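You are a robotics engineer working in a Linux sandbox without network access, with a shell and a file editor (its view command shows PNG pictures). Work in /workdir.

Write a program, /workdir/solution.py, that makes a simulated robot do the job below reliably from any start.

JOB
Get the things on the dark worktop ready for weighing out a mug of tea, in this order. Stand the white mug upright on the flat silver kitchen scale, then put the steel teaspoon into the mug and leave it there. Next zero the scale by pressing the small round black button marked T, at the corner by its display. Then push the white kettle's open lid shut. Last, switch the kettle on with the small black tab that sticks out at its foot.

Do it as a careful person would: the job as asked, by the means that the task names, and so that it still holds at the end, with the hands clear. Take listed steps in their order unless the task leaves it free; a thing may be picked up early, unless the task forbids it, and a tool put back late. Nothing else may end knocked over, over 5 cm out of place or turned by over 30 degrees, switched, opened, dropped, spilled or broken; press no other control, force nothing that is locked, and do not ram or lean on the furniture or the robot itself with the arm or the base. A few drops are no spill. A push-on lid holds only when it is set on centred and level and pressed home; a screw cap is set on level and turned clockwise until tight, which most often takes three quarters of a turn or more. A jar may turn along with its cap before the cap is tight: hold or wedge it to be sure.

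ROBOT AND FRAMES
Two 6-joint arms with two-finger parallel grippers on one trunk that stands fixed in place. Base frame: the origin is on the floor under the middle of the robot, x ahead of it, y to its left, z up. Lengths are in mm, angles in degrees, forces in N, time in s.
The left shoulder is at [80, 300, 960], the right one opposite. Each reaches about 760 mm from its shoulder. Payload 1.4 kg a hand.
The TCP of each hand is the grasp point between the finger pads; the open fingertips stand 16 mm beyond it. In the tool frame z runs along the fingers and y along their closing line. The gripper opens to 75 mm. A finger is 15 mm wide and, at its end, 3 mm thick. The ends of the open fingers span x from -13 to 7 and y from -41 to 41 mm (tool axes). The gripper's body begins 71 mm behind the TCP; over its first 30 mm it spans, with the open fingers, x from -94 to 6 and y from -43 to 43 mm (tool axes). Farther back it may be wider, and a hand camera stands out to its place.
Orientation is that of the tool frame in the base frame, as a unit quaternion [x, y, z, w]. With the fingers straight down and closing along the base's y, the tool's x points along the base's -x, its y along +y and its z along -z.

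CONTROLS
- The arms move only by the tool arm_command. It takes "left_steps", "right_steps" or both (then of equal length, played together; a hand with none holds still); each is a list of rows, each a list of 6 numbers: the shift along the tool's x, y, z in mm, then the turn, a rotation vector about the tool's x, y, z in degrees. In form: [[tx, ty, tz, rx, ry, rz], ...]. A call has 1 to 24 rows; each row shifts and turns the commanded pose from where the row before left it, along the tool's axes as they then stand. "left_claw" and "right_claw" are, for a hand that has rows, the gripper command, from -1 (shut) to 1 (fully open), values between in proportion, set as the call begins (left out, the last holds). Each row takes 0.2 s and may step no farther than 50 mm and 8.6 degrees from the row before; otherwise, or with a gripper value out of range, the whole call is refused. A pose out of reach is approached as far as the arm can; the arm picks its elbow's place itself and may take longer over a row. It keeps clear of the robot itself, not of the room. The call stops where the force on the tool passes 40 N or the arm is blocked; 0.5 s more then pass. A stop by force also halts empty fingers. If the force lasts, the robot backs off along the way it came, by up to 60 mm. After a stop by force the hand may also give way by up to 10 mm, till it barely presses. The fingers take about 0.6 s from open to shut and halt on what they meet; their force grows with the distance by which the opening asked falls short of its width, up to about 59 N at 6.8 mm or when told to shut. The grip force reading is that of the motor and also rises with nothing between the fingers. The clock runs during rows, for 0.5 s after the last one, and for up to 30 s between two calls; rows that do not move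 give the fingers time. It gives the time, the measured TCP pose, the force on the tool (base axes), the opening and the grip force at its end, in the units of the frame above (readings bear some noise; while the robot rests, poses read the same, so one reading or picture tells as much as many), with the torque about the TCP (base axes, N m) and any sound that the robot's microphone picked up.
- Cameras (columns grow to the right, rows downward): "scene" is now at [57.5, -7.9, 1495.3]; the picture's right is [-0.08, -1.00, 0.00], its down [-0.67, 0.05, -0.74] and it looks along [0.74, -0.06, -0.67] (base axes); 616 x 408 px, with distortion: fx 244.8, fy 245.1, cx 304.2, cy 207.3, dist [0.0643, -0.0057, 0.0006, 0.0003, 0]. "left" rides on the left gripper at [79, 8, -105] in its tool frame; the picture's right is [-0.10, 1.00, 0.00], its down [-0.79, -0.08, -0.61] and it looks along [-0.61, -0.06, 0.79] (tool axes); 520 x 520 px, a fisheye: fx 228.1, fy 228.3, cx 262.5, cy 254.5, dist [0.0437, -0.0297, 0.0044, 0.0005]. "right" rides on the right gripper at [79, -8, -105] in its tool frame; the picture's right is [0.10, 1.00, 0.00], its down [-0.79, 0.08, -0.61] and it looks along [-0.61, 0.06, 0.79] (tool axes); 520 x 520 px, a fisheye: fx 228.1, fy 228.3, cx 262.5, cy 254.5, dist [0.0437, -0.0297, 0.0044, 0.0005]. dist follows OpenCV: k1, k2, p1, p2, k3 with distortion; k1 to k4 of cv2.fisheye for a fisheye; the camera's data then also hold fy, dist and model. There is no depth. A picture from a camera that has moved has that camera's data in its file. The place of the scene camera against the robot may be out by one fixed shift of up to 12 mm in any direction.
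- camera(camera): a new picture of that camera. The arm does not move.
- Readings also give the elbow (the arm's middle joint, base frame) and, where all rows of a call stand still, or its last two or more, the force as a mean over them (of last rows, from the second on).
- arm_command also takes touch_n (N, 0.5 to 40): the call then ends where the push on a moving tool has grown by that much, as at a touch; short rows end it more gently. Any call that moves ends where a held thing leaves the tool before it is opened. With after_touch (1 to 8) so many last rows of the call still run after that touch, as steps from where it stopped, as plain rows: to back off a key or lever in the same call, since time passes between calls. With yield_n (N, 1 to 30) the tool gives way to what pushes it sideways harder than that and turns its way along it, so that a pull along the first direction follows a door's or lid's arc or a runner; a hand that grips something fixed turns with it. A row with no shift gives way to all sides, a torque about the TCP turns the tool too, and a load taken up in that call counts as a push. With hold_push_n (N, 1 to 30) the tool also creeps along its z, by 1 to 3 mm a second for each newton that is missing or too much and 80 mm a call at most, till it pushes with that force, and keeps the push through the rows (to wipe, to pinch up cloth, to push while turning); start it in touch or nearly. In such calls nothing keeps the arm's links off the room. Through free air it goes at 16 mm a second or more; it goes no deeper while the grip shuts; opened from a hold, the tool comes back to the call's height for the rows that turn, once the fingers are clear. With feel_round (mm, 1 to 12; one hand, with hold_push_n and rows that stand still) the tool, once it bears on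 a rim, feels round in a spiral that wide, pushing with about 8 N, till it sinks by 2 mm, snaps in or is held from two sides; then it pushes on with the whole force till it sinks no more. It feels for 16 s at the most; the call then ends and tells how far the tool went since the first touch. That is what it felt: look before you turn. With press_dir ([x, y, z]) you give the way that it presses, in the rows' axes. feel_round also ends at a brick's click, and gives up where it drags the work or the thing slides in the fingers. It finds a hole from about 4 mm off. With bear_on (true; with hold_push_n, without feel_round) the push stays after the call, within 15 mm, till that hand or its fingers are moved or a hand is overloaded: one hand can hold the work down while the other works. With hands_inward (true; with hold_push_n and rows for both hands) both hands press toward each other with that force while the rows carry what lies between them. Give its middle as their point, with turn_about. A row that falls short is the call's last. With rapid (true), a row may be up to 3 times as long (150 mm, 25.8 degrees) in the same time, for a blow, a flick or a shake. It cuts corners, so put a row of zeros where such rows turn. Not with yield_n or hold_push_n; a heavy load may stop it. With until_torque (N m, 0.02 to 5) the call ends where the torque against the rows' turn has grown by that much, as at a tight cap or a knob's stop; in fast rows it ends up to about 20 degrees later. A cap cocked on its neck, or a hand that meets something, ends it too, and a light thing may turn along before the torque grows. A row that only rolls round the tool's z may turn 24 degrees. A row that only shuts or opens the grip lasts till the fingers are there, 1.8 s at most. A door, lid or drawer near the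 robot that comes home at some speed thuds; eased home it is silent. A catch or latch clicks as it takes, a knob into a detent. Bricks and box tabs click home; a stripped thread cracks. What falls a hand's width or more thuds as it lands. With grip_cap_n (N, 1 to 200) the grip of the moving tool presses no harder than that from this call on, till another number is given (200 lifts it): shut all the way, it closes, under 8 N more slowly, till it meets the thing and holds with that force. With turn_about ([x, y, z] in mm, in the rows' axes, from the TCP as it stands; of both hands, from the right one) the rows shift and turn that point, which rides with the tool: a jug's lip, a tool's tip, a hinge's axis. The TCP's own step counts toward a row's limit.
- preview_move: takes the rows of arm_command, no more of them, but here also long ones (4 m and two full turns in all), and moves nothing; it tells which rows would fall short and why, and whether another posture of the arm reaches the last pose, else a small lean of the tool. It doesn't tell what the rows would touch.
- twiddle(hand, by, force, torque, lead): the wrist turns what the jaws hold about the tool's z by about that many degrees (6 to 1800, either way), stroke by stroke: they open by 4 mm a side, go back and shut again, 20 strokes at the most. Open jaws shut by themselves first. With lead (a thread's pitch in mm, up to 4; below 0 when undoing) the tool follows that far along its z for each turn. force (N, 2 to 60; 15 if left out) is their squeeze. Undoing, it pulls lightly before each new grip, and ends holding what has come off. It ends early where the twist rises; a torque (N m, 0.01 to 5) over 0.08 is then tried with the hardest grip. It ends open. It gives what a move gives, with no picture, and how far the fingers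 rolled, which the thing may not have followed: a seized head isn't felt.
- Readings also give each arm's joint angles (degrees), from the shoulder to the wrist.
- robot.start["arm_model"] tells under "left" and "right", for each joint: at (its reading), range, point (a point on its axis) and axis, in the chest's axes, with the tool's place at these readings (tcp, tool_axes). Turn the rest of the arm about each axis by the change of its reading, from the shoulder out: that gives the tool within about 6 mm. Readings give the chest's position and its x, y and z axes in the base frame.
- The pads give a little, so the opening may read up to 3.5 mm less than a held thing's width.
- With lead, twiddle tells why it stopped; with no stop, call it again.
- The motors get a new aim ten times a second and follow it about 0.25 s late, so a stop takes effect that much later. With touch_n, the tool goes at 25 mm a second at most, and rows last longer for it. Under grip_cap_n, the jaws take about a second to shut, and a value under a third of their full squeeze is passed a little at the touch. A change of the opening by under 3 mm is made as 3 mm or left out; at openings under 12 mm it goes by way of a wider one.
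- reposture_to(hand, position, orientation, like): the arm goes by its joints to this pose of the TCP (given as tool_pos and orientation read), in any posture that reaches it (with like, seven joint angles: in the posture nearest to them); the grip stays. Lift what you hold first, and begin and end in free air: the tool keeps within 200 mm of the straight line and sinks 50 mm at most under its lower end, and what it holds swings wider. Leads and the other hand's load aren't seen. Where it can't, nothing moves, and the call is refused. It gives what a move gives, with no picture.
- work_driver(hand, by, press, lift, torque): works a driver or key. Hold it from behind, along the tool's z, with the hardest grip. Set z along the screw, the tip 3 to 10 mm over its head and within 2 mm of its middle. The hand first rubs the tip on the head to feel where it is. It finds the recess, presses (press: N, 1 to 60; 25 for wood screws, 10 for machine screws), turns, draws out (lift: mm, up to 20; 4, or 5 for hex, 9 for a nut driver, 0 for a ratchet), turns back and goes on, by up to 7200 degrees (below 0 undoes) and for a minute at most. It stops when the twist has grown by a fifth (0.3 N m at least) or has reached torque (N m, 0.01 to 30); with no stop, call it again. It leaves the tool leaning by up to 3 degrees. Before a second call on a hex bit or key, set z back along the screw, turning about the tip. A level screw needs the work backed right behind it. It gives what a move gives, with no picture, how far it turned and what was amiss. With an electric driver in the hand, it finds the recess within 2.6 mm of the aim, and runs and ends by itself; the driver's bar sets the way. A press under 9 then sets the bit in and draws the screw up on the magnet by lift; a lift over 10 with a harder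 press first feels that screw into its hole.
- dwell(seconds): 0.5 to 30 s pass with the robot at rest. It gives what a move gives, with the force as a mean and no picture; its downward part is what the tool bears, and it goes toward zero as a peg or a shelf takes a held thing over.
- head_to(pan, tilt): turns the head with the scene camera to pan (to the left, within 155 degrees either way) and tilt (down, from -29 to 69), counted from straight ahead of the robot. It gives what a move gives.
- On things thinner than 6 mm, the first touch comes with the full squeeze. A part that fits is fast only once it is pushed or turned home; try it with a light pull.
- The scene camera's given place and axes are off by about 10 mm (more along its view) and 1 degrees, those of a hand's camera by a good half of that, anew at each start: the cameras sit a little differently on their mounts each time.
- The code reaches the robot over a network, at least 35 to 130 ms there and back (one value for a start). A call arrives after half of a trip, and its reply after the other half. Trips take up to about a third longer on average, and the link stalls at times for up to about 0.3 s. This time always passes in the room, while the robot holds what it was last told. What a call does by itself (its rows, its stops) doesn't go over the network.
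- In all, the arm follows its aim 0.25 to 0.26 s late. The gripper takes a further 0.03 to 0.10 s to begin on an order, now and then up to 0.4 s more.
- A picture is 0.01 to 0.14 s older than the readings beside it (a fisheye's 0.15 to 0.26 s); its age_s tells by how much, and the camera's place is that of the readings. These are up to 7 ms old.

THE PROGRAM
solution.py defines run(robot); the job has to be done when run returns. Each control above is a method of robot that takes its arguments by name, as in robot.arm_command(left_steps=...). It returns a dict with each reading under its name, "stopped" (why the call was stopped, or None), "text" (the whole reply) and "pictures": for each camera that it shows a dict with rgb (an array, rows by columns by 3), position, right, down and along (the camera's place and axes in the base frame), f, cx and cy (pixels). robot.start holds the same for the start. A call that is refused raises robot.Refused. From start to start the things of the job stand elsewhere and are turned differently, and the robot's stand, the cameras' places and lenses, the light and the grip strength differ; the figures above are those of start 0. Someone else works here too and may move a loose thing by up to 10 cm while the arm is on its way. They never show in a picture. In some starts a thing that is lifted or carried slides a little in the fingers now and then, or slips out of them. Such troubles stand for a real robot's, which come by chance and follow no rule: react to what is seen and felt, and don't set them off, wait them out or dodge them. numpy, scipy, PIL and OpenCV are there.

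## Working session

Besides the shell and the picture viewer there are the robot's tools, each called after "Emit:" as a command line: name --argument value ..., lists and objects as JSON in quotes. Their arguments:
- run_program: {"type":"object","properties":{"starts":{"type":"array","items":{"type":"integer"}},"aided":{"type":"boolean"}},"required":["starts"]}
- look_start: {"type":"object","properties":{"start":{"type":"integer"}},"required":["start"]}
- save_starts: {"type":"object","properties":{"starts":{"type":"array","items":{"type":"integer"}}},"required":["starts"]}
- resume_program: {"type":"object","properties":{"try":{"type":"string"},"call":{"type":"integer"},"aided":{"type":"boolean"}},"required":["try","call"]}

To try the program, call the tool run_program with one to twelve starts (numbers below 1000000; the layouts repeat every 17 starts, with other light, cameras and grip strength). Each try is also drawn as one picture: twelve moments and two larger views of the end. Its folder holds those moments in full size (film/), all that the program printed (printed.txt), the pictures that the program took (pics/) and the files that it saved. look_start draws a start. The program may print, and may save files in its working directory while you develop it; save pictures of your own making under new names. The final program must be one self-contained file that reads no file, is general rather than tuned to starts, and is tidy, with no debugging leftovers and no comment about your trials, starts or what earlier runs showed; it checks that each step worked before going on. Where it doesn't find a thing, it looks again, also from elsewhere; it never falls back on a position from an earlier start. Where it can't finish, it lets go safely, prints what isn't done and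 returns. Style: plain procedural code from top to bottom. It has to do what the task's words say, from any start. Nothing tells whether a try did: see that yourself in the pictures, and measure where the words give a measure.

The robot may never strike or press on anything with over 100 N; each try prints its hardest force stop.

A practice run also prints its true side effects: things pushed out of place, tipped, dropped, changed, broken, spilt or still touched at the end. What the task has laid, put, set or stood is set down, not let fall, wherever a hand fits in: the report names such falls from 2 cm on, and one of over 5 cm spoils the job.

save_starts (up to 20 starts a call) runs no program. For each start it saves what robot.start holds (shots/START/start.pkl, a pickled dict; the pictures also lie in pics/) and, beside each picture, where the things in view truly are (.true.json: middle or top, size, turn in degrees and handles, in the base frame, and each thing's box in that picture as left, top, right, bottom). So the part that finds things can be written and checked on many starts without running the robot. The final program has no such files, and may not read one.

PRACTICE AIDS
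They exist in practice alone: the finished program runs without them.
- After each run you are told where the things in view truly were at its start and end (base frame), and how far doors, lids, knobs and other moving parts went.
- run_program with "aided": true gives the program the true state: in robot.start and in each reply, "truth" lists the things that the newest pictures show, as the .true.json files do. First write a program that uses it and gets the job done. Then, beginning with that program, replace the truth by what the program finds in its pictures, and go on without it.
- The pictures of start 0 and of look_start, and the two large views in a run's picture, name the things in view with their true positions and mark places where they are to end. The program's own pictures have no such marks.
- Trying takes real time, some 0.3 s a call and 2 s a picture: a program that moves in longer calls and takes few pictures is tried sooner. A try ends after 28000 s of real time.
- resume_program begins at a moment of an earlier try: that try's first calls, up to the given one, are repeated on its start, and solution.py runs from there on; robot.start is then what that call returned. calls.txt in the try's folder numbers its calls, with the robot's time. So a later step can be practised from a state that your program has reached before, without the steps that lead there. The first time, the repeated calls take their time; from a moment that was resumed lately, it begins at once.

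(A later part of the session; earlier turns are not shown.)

View /workdir/v/m0.png

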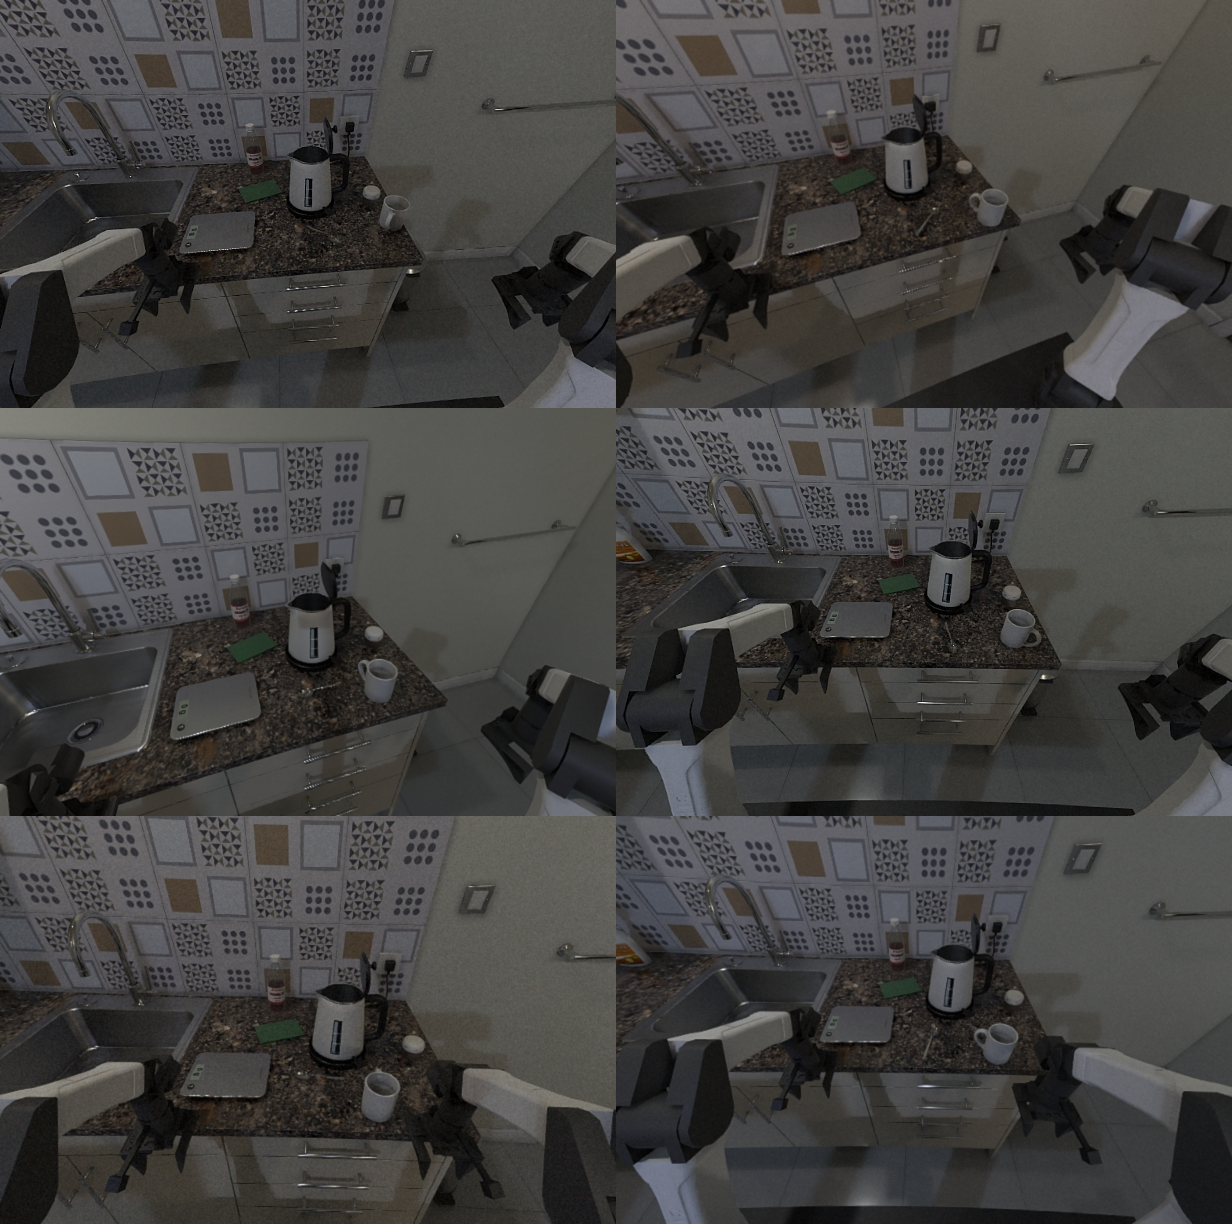

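View /workdir/v/m1.png

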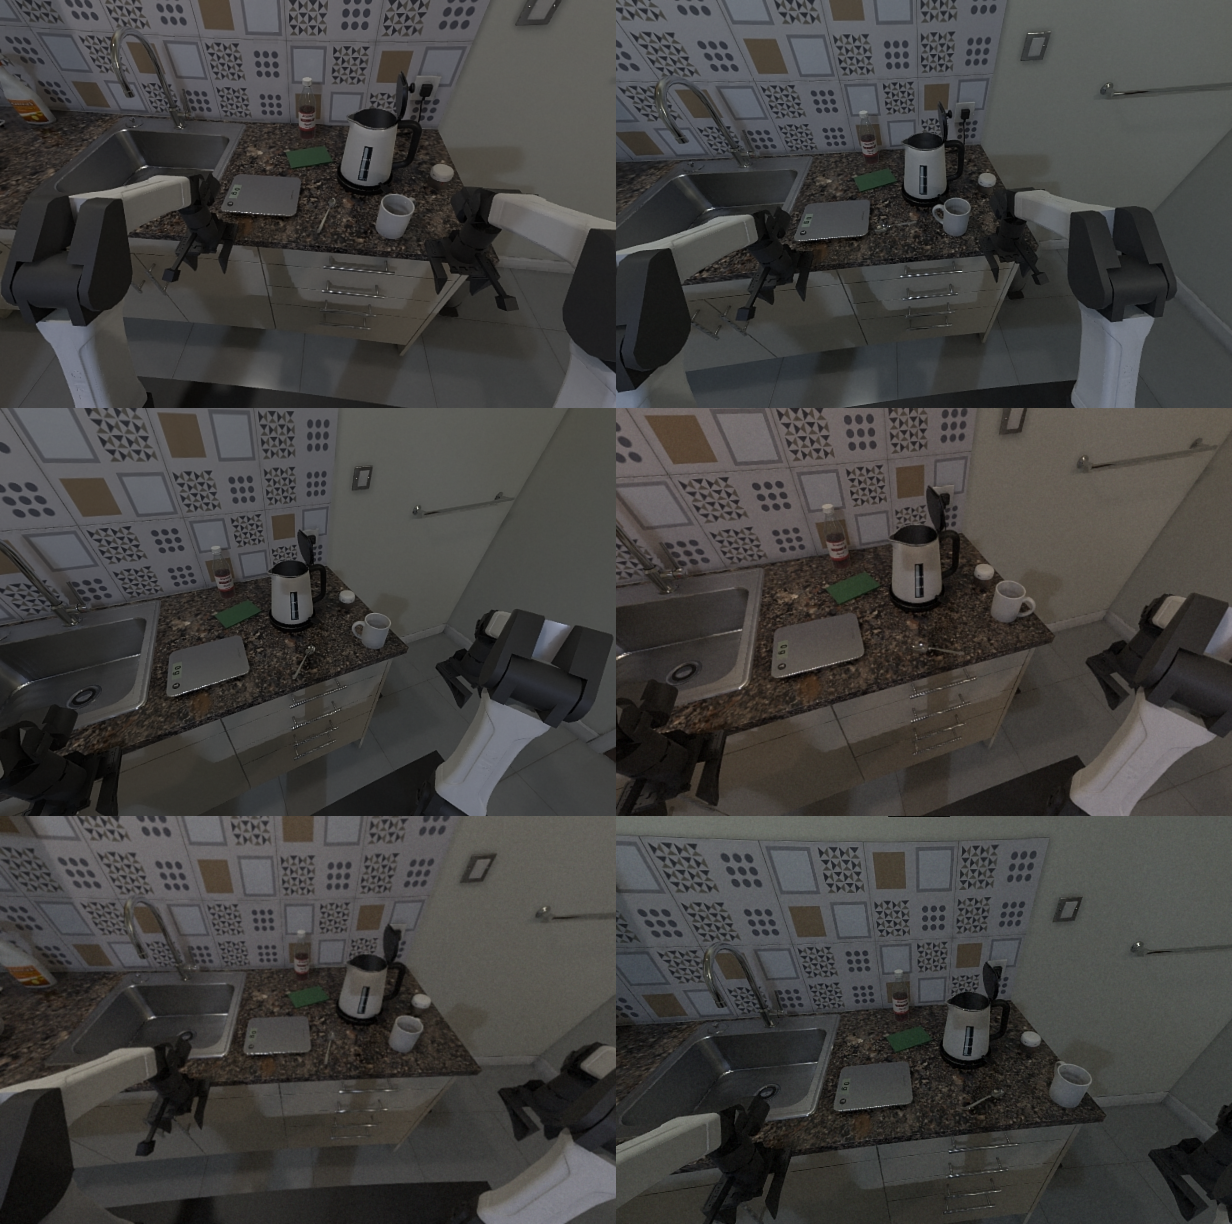

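View /workdir/v/m2.png

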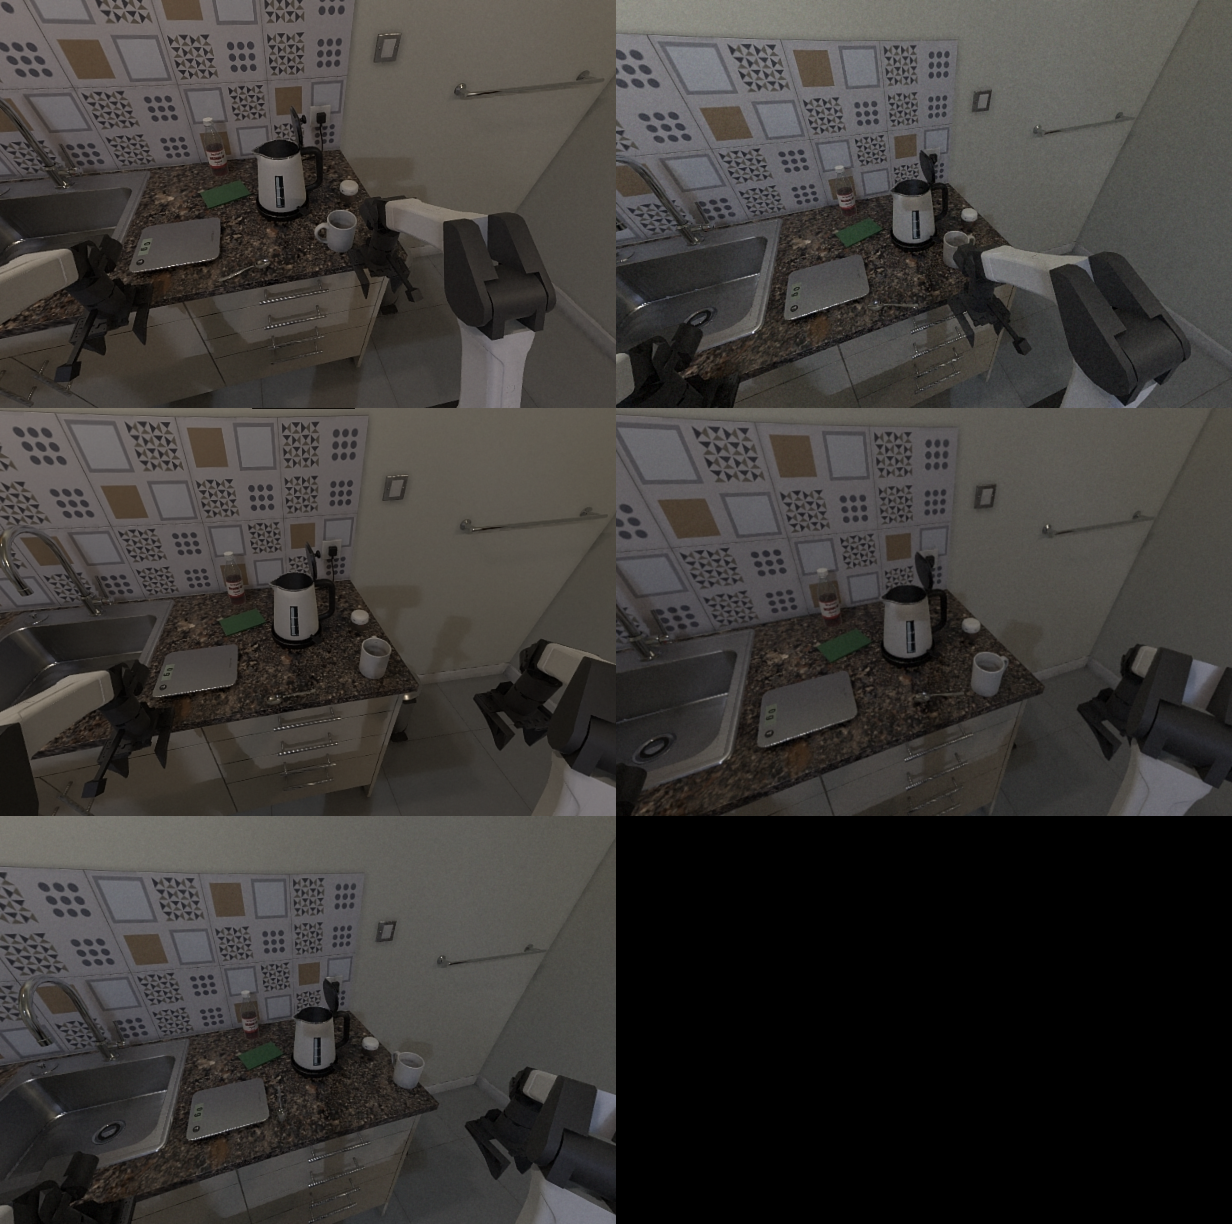

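```bash
cd /workdir; mkdir -p dev; cat > dev/base.py <<'E'
import numpy as np, cv2, pickle
from scipy.spatial.transform import Rotation as Rot

SIDE = {"left": 1.0, "right": -1.0}
UP = np.array([0.0, 0.0, 1.0])

def unit(v):
    v = np.asarray(v, float)
    return v / np.linalg.norm(v)

def heading(deg):
    return np.array([np.cos(np.radians(deg)), np.sin(np.radians(deg)), 0.0])

def turn(axis, deg):
    return Rot.from_rotvec(unit(axis) * np.radians(deg)).as_matrix()

def tool_axes(yaw, tilt, roll=0.0):
    h = heading(yaw); t = np.radians(tilt)
    z = h * np.sin(t) - UP * np.cos(t)
    x = -h * np.cos(t) - UP * np.sin(t)
    return np.column_stack([x, np.cross(z, x), z]) @ turn([0, 0, 1], roll)

def azimuth(hand, p):
    return np.degrees(np.arctan2(p[1] - 300 * SIDE[hand], p[0] - 60))

def ik(hand, p, R):
    x, z = R[:, 0], R[:, 2]
    w = p - 166.3 * z - 44.1 * x - np.array([60, 300 * SIDE[hand], 960])
    out = unit([w[0], w[1], 0]); n = np.cross(UP, out)
    pitch = np.arctan2(z @ out, z[2]) % (2 * np.pi)
    u = out * np.sin(pitch) + UP * np.cos(pitch)
    j5 = np.degrees(np.arcsin(np.clip(z @ n, -1, 1)))
    a5 = np.cross(n, u)
    j6 = np.degrees(np.arctan2(np.cross(a5, x) @ z, a5 @ x))
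    k = w - 74 * u
    r, h = k @ out - 20, k[2]
    d = np.hypot(r, h)
    c = np.clip((d * d - 264 ** 2 - 252.2 ** 2) / (2 * 264 * 252.2), -1, 1)
    e = np.arccos(c)
    j2 = np.arctan2(r, h) - np.arctan2(252.2 * np.sin(e), 264 + 252.2 * np.cos(e))
    j3 = np.degrees(e) + 13.76
    j4 = np.degrees(pitch - j2) - j3
    return np.array([np.degrees(np.arctan2(out[1], out[0])), np.degrees(j2), j3, j4, j5, j6]), d

def pose(reply, hand):
    return np.array(reply[hand + "_tool_pos"], float), Rot.from_quat(reply[hand + "_orientation"]).as_matrix()

def rows_between(p0, R0, p1, R1, step=30.0, ang=6.0):
    rv = Rot.from_matrix(R0.T @ R1).as_rotvec()
    n = int(max(1, np.ceil(np.linalg.norm(p1 - p0) / step), np.ceil(np.degrees(np.linalg.norm(rv)) / ang)))
    rows = []
    for i in range(n):
        R = R0 @ Rot.from_rotvec(rv * i / n).as_matrix()
        rows.append([*map(float, R.T @ (p1 - p0) / n), *map(float, np.degrees(rv) / n)])
    return rows
E
cat > dev/e1.py <<'E'
def run(robot):
    S = {"r": robot.start}
    cmd = {h: pose(robot.start, h) for h in SIDE}
    def go(hand, p, R, **kw):
        p = np.array(p, float)
        rows = rows_between(*cmd[hand], p, R)
        for i in range(0, len(rows), 24):
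            r = robot.arm_command(**{hand + "_steps": rows[i:i + 24]}, **kw)
        cmd[hand] = (p, R)
        q, Q = pose(r, hand)
        print(hand, "t", r["t"], "want", p, "err", np.round(q - p, 1), np.round(np.degrees(Rot.from_matrix(Q @ R.T).as_rotvec()), 1), "J", r[hand + "_joint angles"], "ik", np.round(ik(hand, q, Q)[0], 1), "F", r[hand + "_contact_force"], r["stopped"], list(r["pictures"]))
        return r
    for h in SIDE:
        p, R = cmd[h]
        r = go(h, p + [-20, 0, 170], R)
    print(r["text"])
    go("left", [500, 280, 1060], tool_axes(0, 35))
    robot.camera(camera="left")
    go("left", [540, 296, 990], tool_axes(0, 35))
    robot.camera(camera="left")
    go("left", [570, 296, 950], tool_axes(0, 35), left_claw=-1)
    robot.camera(camera="left")
    go("left", [400, 296, 1060], tool_axes(0, 35))
    go("right", [450, -400, 1100], tool_axes(0, 35))
    robot.camera(camera="right")
    go("right", [560, -340, 1080], tool_axes(0, 45))
    robot.camera(camera="right")
    go("right", [520, -170, 1080], tool_axes(15, 35))
    robot.camera(camera="right")
    go("right", [560, -150, 990], tool_axes(15, 35))
    robot.camera(camera="right")
    go("right", [610, -135, 960], tool_axes(15, 45))
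    robot.camera(camera="right")
    go("right", [635, -165, 985], tool_axes(15, 50), right_claw=-1)
    robot.camera(camera="right")
    go("right", [580, -200, 1200], tool_axes(15, 70))
    robot.camera(camera="right")
    r = robot.camera(camera="scene")
    print(r["text"])
    print(r.get("truth"))
E
cat dev/base.py dev/e1.py > solution.py
```

```text
(no output)
```

Emit:
run_program --starts '[0]' --aided true

```text
start 0: the program ran to its end; ended at 22 s after 24 calls; force stops 1, the hardest at 40 N; side effects: none; picture: runs/002_start0/film.png
truly, at the start (base frame, mm): mug middle [614.0, -355.0, 957.0], turned 142.0 degrees; kitchen scale pan top [637.0, 192.0, 928.0], turned 180.0 degrees; teaspoon middle [599.0, -126.0, 917.0], turned -134.0 degrees; tea mug top [628.0, -366.0, 917.0], turned 142.0 degrees; kitchen scale tare button middle [582.0, 296.0, 929.0], slid to -0.0 (shut 0.0, open 2.0); kettle lid middle [763.0, -155.0, 1182.0], turned to 82.0 degrees (shut 0.0, open 82.0); kettle switch middle [665.0, -157.0, 948.0], turned to 0.0 degrees (shut 0.0, open 14.0); kitchen scale middle [637.0, 210.0, 919.0], turned 180.0 degrees
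truly, at the end (base frame, mm): mug middle [614.0, -355.0, 957.0], turned 142.0 degrees; kitchen scale pan top [638.0, 192.0, 928.0], turned 179.0 degrees; teaspoon middle [599.0, -126.0, 917.0], turned -134.0 degrees; kitchen scale tare button middle [585.0, 297.0, 929.0], slid to -0.0 (shut 0.0, open 2.0); kettle lid middle [763.0, -155.0, 1182.0], turned to 82.0 degrees (shut 0.0, open 82.0); kettle switch middle [665.0, -157.0, 948.0], turned to 0.0 degrees (shut 0.0, open 14.0); kettle middle [762.0, -133.0, 1024.0], turned -90.0 degrees; kitchen scale middle [638.0, 210.0, 919.0], turned 179.0 degrees; dial middle [750.0, -330.0, 958.0], turned to 0.0 degrees (shut 0.0, open 355.0); kettle base middle [762.0, -102.0, 921.0], turned -90.0 degrees; kitchen timer middle [750.0, -330.0, 927.0], turned -90.0 degrees; top sink counter drawer middle [719.0, -89.0, 787.0], slid to 0.0 (shut 0.0, open 475.0)
truly, parts that move: kitchen scale tare button slides from 0 (shut) to 2 (open) mm: -0 at the start, -0 to -0 on the way, -0 at the end; kettle lid turns from 0 (shut) to 82 (open) degrees: 82 at the start, 82 to 82 on the way, 82 at the end; kettle switch turns from 0 (shut) to 14 (open) degrees: 0 at the start, 0 to 0 on the way, 0 at the end; top sink counter drawer slides from 0 (shut) to 475 (open) mm: 0 at the start, 0 to 0 on the way, 0 at the end; dial turns from 0 (shut) to 355 (open) degrees: 0 at the start, 0 to 0 on the way, 0 at the end; second sink counter drawer slides from 0 (shut) to 475 (open) mm: 0 at the start, 0 to 0 on the way, 0 at the end
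2, 22.0, 90.6, 1.6] ik [16.6 40.8 71.9 22.2 -0.6  1.6] F [-0.6, -0.7, 1.4] None []
right t 19.9 want [ 635. -165.  985.] err [  3.2  -0.3 -55. ] [-0.   1.3 -0.4] J [12.8, 40.9, 0.0, 71.5, 18.9, 88.4, -1.0] ik [12.7 40.9 71.5 18.9  1.6 -1. ] F [-0.6, 0.3, -0.6] None []
right t 22.3 want [ 580. -200. 1200.] err [  9.8   2.  -55.8] [ 0.1  0.8 -0.1] J [9.4, 14.2, 0.0, 77.0, 19.6, 84.8, -1.6] ik [ 9.4 14.2 77.  19.6  5.2 -1.6] F [-2.4, 0.3, -2.6] None []
taken
[{'name': 'mug', 'centre': [614.0, -355.0, 957.0], 'size': [116.0, 78.0, 95.0], 'yaw': 142.0, 'tilt': 0, 'foot_top_z': [910.0, 1005.0], 'handles': [[572.0, -322.0, 965.0]]}, {'name': 'kitchen scale pan', 'top': [638.0, 192.0, 928.0], 'size': [146.0, 140.0], 'yaw': 179.0}, {'name': 'teaspoon', 'centre': [599.0, -126.0, 917.0], 'size': [140.0, 29.0, 14.0], 'yaw': -134.0, 'tilt': 0, 'foot_top_z': [910.0, 924.0], 'handles': [[613.0, -112.0, 917.0]]}, {'name': 'kitchen scale tare button', 'centre': [585.0, 297.0, 929.0], 'handles': [[585.0, 297.0, 931.0]], 'moves': 'slides', 'axis': [0.0, 0.0, -1.0], 'now': -0.0, 'shut_open': [0.0, 2.0]}, {'name': 'kettle lid', 'centre': [763.0, -155.0, 1182.0], 'handles': [[762.0, -176.0, 1202.0]], 'moves': 'turns', 'axis': [1.0, 0.0, 0.0], 'pivot': [762.0, -164.0, 1125.0], 'now': 82.0, 'shut_open': [0.0, 82.0]}, {'name': 'kettle switch', 'centre': [665.0, -157.0, 948.0], 'handles': [[661.0, -160.0, 952.0]], 'moves': 'turns', 'axis': [0.5, -0.87, 0.0], 'pivot': [699.0, -138.0, 948.0], 'now': 0.0, 'shut_open': [0.0, 14.0]}, {'name': 'kettle', 'centre': [762.0, -133.0, 1024.0], 'size': [219.0, 156.0, 196.0], 'yaw': -90.0, 'tilt': 0, 'foot_top_z': [926.0, 1122.0], 'handles': [[762.0, -227.0, 1039.0]]}, {'name': 'kitchen scale', 'centre': [638.0, 210.0, 919.0], 'size': [170.0, 220.0, 18.0], 'yaw':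 179.0, 'tilt': 0, 'foot_top_z': [910.0, 928.0]}, {'name': 'dial', 'centre': [750.0, -330.0, 958.0], 'moves': 'turns', 'axis': [0.0, 0.0, -1.0], 'pivot': [750.0, -330.0, 949.0], 'now': 0.0, 'shut_open': [0.0, 355.0]}, {'name': 'kettle base', 'centre': [762.0, -102.0, 921.0], 'size': [179.0, 179.0, 23.0], 'yaw': -90.0, 'tilt': 0, 'foot_top_z': [910.0, 933.0]}, {'name': 'kitchen timer', 'centre': [750.0, -330.0, 927.0], 'size': [62.0, 62.0, 34.0], 'yaw': -90.0, 'tilt': 0, 'foot_top_z': [910.0, 944.0]}, {'name': 'top sink counter drawer', 'centre': [719.0, -89.0, 787.0], 'handles': [[474.0, -89.0, 805.0]], 'moves': 'slides', 'axis': [-1.0, 0.0, 0.0], 'now': 0.0, 'shut_open': [0.0, 475.0]}]
```

```bash
cd /workdir; ls runs/002_start0 runs/002_start0/pics | head -60; head -c 5000 runs/002_start0/printed.txt | cut -c1-250; cat runs/002_start0/calls.txt | cut -c1-150 | head -8
```

```text
runs/002_start0:
calls.txt
film
film.png
pics
printed.txt
solution.py

runs/002_start0/pics:
000_left.json
000_left.png
000_right.json
000_right.png
000_scene.json
000_scene.png
004_left.json
004_left.png
007_left.json
007_left.png
009_left.json
009_left.png
013_right.json
013_right.png
015_right.json
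015_right.png
017_right.json
017_right.png
020_right.json
020_right.png
022_right.json
022_right.png
024_right.json
024_right.png
027_right.json
027_right.png
028_scene.json
028_scene.png
left t 1.6 want [ 376.7  301.5 1062.3] err [  4.8   1.  -52. ] [0.  0.9 0. ] J [-0.1, 22.5, 0.0, 70.8, 87.6, 90.4, -0.4] ik [ 0.2 22.6 70.6 87.7  0.3  0.4] F [0.4, -0.5, -0.4] None []
right t 3.2 want [ 268.2 -571.7 1063.3] err [  6.6   1.6 -48.3] [ 0.2  0.3 -0. ] J [-45.9, 23.4, 0.0, 68.2, 87.7, 90.9, -45.5] ik [-45.8  23.5  68.1  87.8  -0.9 -45.5] F [-0.2, 1.6, -1.7] None []
t: 3.2
left_tool_pos: [381.6, 302.5, 1010.4]
left_orientation: [0.002, 1.0, 0.003, -0.008]
left_contact_force: [0.9, -0.2, -1.7]
left_moment: [-0.01, -0.02, 0.01]
left_width: 75.1
left_grasp_force: 0.0
left_joint angles: [-0.1, 22.5, 0.0, 70.7, 87.6, 90.4, -0.4]
left_elbow: [181.0, 300.1, 1203.8]
right_tool_pos: [274.8, -570.1, 1015.0]
right_orientation: [0.003, 1.0, -0.009, -0.002]
right_contact_force: [-0.2, 1.6, -1.7]
right_moment: [-0.02, -0.01, -0.08]
right_width: 75.1
right_grasp_force: 0.1
right_joint angles: [-45.9, 23.4, 0.0, 68.2, 87.7, 90.9, -45.5]
right_elbow: [147.0, -390.0, 1202.1]
right hand out of reach, approached as far as the arm can: row 5 (row 5: joint 4 at its end (1 is at the shoulder); short by 17.0 mm and 0.0 degrees)
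right joints allow a turn about the tool's z of: [10.0, -70.0]
chest position: [0.1, 0.1, 960.1]
chest axes: [[1.0, 0.0, 0.0], [0.0, 1.0, 0.0], [0.0, 0.0, 1.0]]
head pan, tilt: [-4.4, 41.9]
left t 5.0 want [ 500.  280. 1060.] err [  5.8   2.3 -49.4] [-0.2  0.7 -0.2] J [2.5, 16.7, 0.0, 82.2, 46.8, 91.2, 2.1] ik [-2.5 16.7 82.2 46.8  1.2 -2. ] F [1.4, 0.3, 0.7] None []
left t 6.2 want [540. 296. 990.] err [  5.3   0.5 -40.3] [ 0.1 -0.4  0.3] J [0.6, 24.9, 0.0, 85.3, 34.4, 90.6, 0.7] ik [-0.6 25.  85.2 34.5  0.6 -0.6] F [-3.4, -0.3, 0.3] None []
left t 7.4 want [570. 296. 950.] err [ -9.2  -6.4 -10.8] [-0.8 -1.3 -0.7] J [0.9, 28.1, 0.0, 83.4, 32.2, 89.5, 0.7] ik [-0.9 28.1 83.4 32.3 -0.6 -0.6] F [2.6, -0.6, 0.7] stopped in row 2 (left hand): the force on the tool passed its limit at 40 N (th
left t 9.5 want [ 400.  296. 1060.] err [-10.   -2.5 -13. ] [-0.9 -1.4 -0.6] J [0.8, -9.8, 0.0, 103.0, 50.5, 89.4, 0.5] ik [ -0.7  -9.8 102.9  50.5  -0.7  -0.6] F [3.3, -1.1, 3.3] None []
right t 11.9 want [ 450. -400. 1100.] err [  5.7   0.5 -51.8] [0.2 0.8 0.1] J [-16.5, 10.0, 0.0, 81.8, 55.1, 80.6, -13.7] ik [-16.5  10.1  81.6  55.3   9.4 -13.7] F [4.9, -2.1, 2.7] None []
right t 13.6 want [ 560. -340. 1080.] err [  2.5   0.5 -50.3] [0.2 1.1 0.1] J [-5.5, 22.0, 0.0, 75.2, 39.1, 86.0, -3.9] ik [-5.5 22.1 75.1 39.1  4.  -3.9] F [-8.1, 0.4, -4.0] None []
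right t 15.4 want [ 520. -170. 1080.] err [  7.5   0.  -45.8] [ 0.5 -0.1  0.3] J [15.4, 26.4, 0.0, 63.7, 54.6, 89.7, 0.3] ik [15.4 26.5 63.5 54.8  0.3  0.3] F [2.6, -0.2, 2.1] None []
right t 17.0 want [ 560. -150.  990.] err [  5.7  -0.2 -42.6] [ 0.6 -0.1  0.3] J [16.5, 35.3, 0.0, 70.0, 39.5, 90.2, 1.3] ik [16.5 35.3 70.  39.4 -0.2  1.3] F [-5.8, -2.0, -0.5] None []
right t 18.3 want [ 610. -135.  960.] err [  6.7   0.2 -40.7] [ 0.7  0.1 -0. ] J [16.6, 40.7, 0.0, 72.2, 22.0, 90.6, 1.6] ik [16.6 40.8 71.9 22.2 -0.6  1.6] F [-0.6, -0.7, 1.4] None []
right t 19.9 want [ 635. -165.  985.] err [  3.2  -0.3 -55. ] [-0.   1.3 -0.4] J [12.8, 40.9, 0.0, 71.5, 18.9, 88.4, -1.0] ik [12.7 40.9 71.5 18.9  1.6 -1. ] F [-0.6, 0.3, -0.6] None []
right t 22.3 want [ 580. -200. 1200.] err [  9.8   2.  -55.8] [ 0.1  0.8 -0.1] J [9.4, 14.2, 0.0, 77.0, 19.6, 84.8, -1.6] ik [ 9.4 14.2 77.  19.6  5.2 -1.6] F [-2.4, 0.3, -2.6] None []
taken
[{'name': 'mug', 'centre': [614.0, -355.0, 957.0], 'size': [116.0, 78.0, 95.0], 'yaw': 142.0, 'tilt': 0, 'foot_top_z': [910.0, 1005.0], 'handles': [[572.0, -322.0, 965.0]]}, {'name': 'kitchen scale pan', 'top': [638.0, 192.0, 928.0], 'size': [146.0, 
1 1.6 s arm_command
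2 3.2 s arm_command
3 5.0 s arm_command
4 5.0 s camera
5 6.2 s arm_command
6 6.3 s camera
7 7.4 s arm_command
8 7.5 s camera
```

View /workdir/runs/002_start0/film.png

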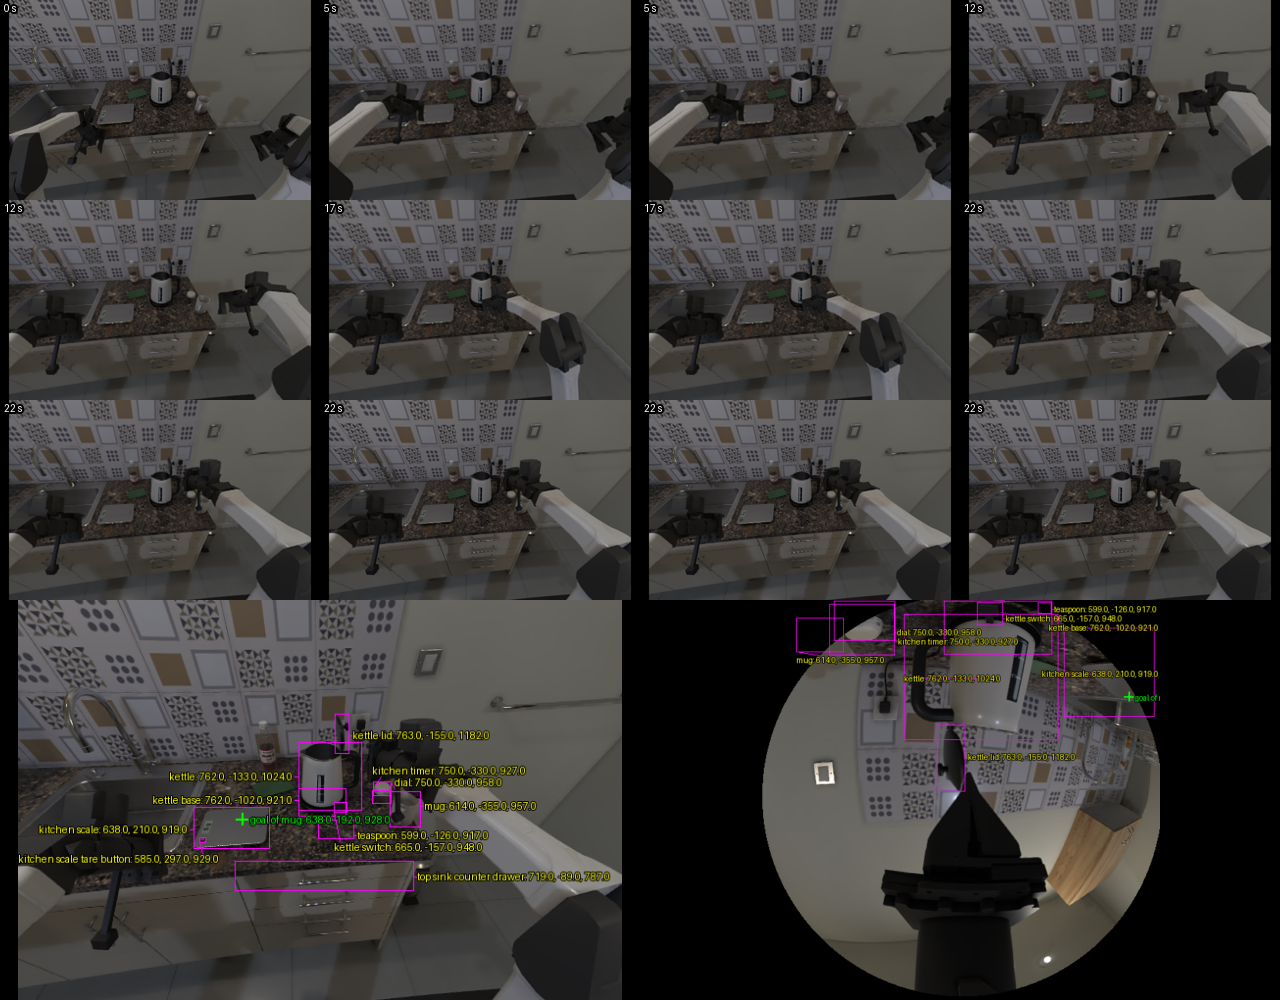

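```bash
cd /workdir; cat > dev/mont.py <<'E'
import sys,cv2,numpy as np
def load(f,gain=None):
    im=cv2.imread(f)
    if 'left' in f or 'right' in f: im=im[::-1,::-1]
    g=np.percentile(im,99)
    return (np.clip(im/g,0,1)**0.8*255).astype(np.uint8)
if __name__=='__main__':
    out=sys.argv[1]; cols=int(sys.argv[2]); sc=float(sys.argv[3])
    ims=[cv2.resize(load(f),None,fx=sc,fy=sc,interpolation=cv2.INTER_CUBIC if sc>1 else cv2.INTER_AREA) for f in sys.argv[4:]]
    h=max(i.shape[0] for i in ims); w=max(i.shape[1] for i in ims)
    ims=[np.pad(i,((0,h-i.shape[0]),(0,w-i.shape[1]),(0,0))) for i in ims]
    for i,f in zip(ims,sys.argv[4:]): cv2.putText(i,f.split('/')[-1][:-4],(2,14),0,0.5,(0,255,255),1)
    while len(ims)%cols: ims.append(ims[0]*0)
    cv2.imwrite(out,np.vstack([np.hstack(ims[i:i+cols]) for i in range(0,len(ims),cols)]))
E
P=runs/002_start0/pics; python3 dev/mont.py v/a.png 3 1 $P/004_left.png $P/007_left.png $P/009_left.png $P/013_right.png $P/015_right.png $P/017_right.png $P/020_right.png $P/022_right.png $P/024_right.png
```

```text
(no output)
```

View /workdir/v/a.png

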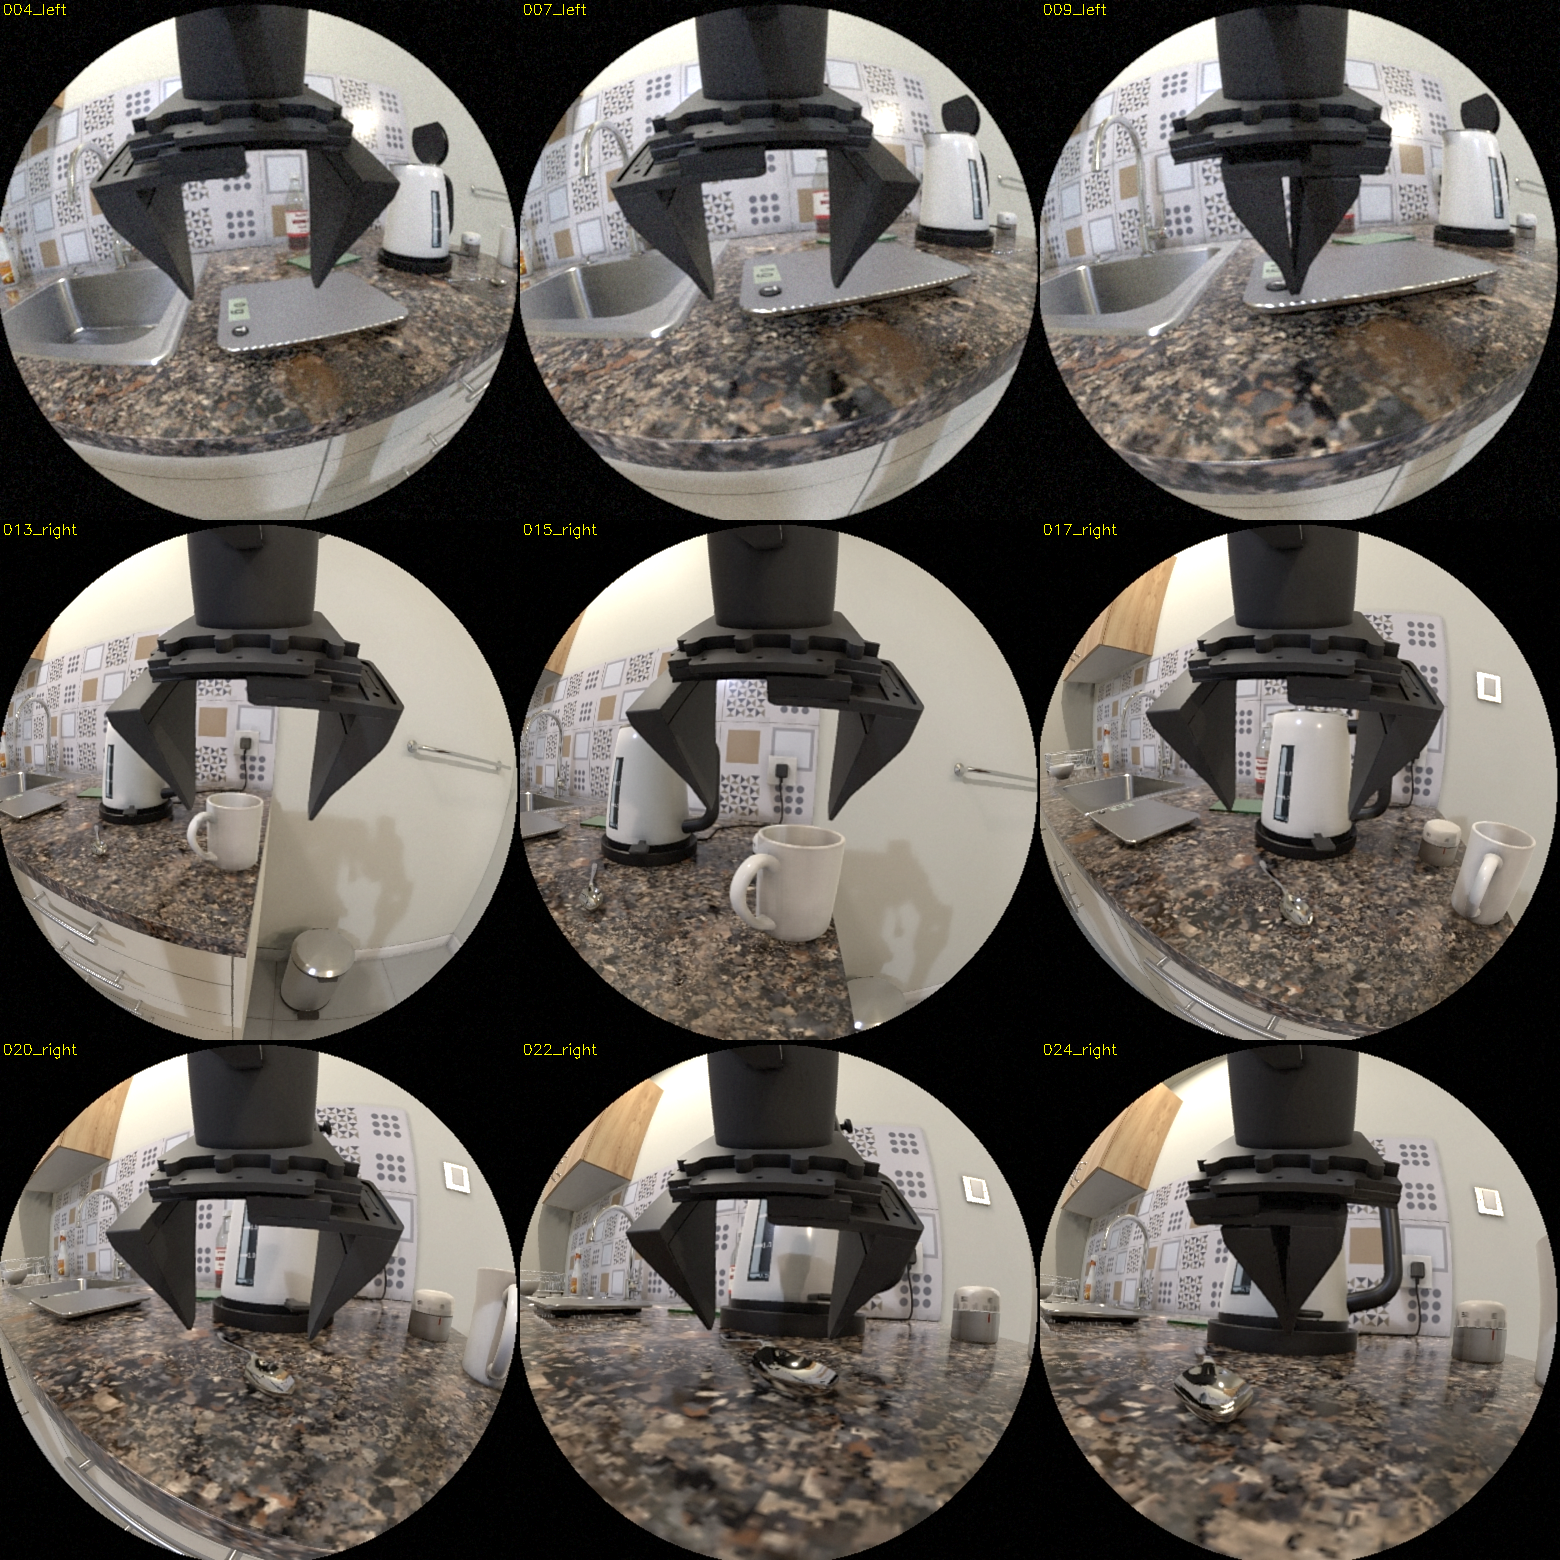

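```bash
cd /workdir; cat > dev/e2.py <<'E'
def run(robot):
    S = {"r": robot.start}; shots = []
    def go(hand, p, R, **kw):
        p = np.array(p, float)
        j, d = ik(hand, p, R)
        rows = rows_between(*pose(S["r"], hand), p, R)
        for i in range(0, len(rows), 24):
            S["r"] = r = robot.arm_command(**{hand + "_steps": rows[i:i + 24]}, **kw)
        q, Q = pose(r, hand)
        print(hand, "t", r["t"], "want", p, "err", np.round(q - p, 1), np.round(np.degrees(Rot.from_matrix(Q @ R.T).as_rotvec()), 1), "ik", np.round(j), round(d), r["stopped"], "reach" in r["text"])
        return r
    def snap(cam):
        r = robot.camera(camera=cam)
        shots.append(dict(cam=cam, pic=r["pictures"][cam], reply={k: v for k, v in S["r"].items() if k != "pictures"}, truth=r.get("truth")))
    for h in SIDE:
        p, R = pose(S["r"], h)
        go(h, p + [-30, 0, 90], R)
        go(h, [300, 480 * SIDE[h], 1060], tool_axes(25 * SIDE[h], 30))
    S["r"] = robot.head_to(pan=-10, tilt=45)
    snap("scene")
    for h, ys in (("left", (300, 170, 40, -60)), ("right", (-480, -350, -220, -90))):
        for y in ys:
            p = np.array([440, y, 1100.])
            go(h, p, tool_axes(azimuth(h, p) * 0.6, 35))
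            snap(h)
        for y in ys[::-1]:
            p = np.array([540, y * 0.9 + 20 * SIDE[h], 1100.])
            go(h, p, tool_axes(azimuth(h, p) * 0.8, 42))
            snap(h)
        go(h, [300, 480 * SIDE[h], 1060], tool_axes(25 * SIDE[h], 30))
    pickle.dump(dict(shots=shots, start=robot.start), open("survey.pkl", "wb"))
E
cat dev/base.py dev/e2.py > solution.py
```

```text
(no output)
```

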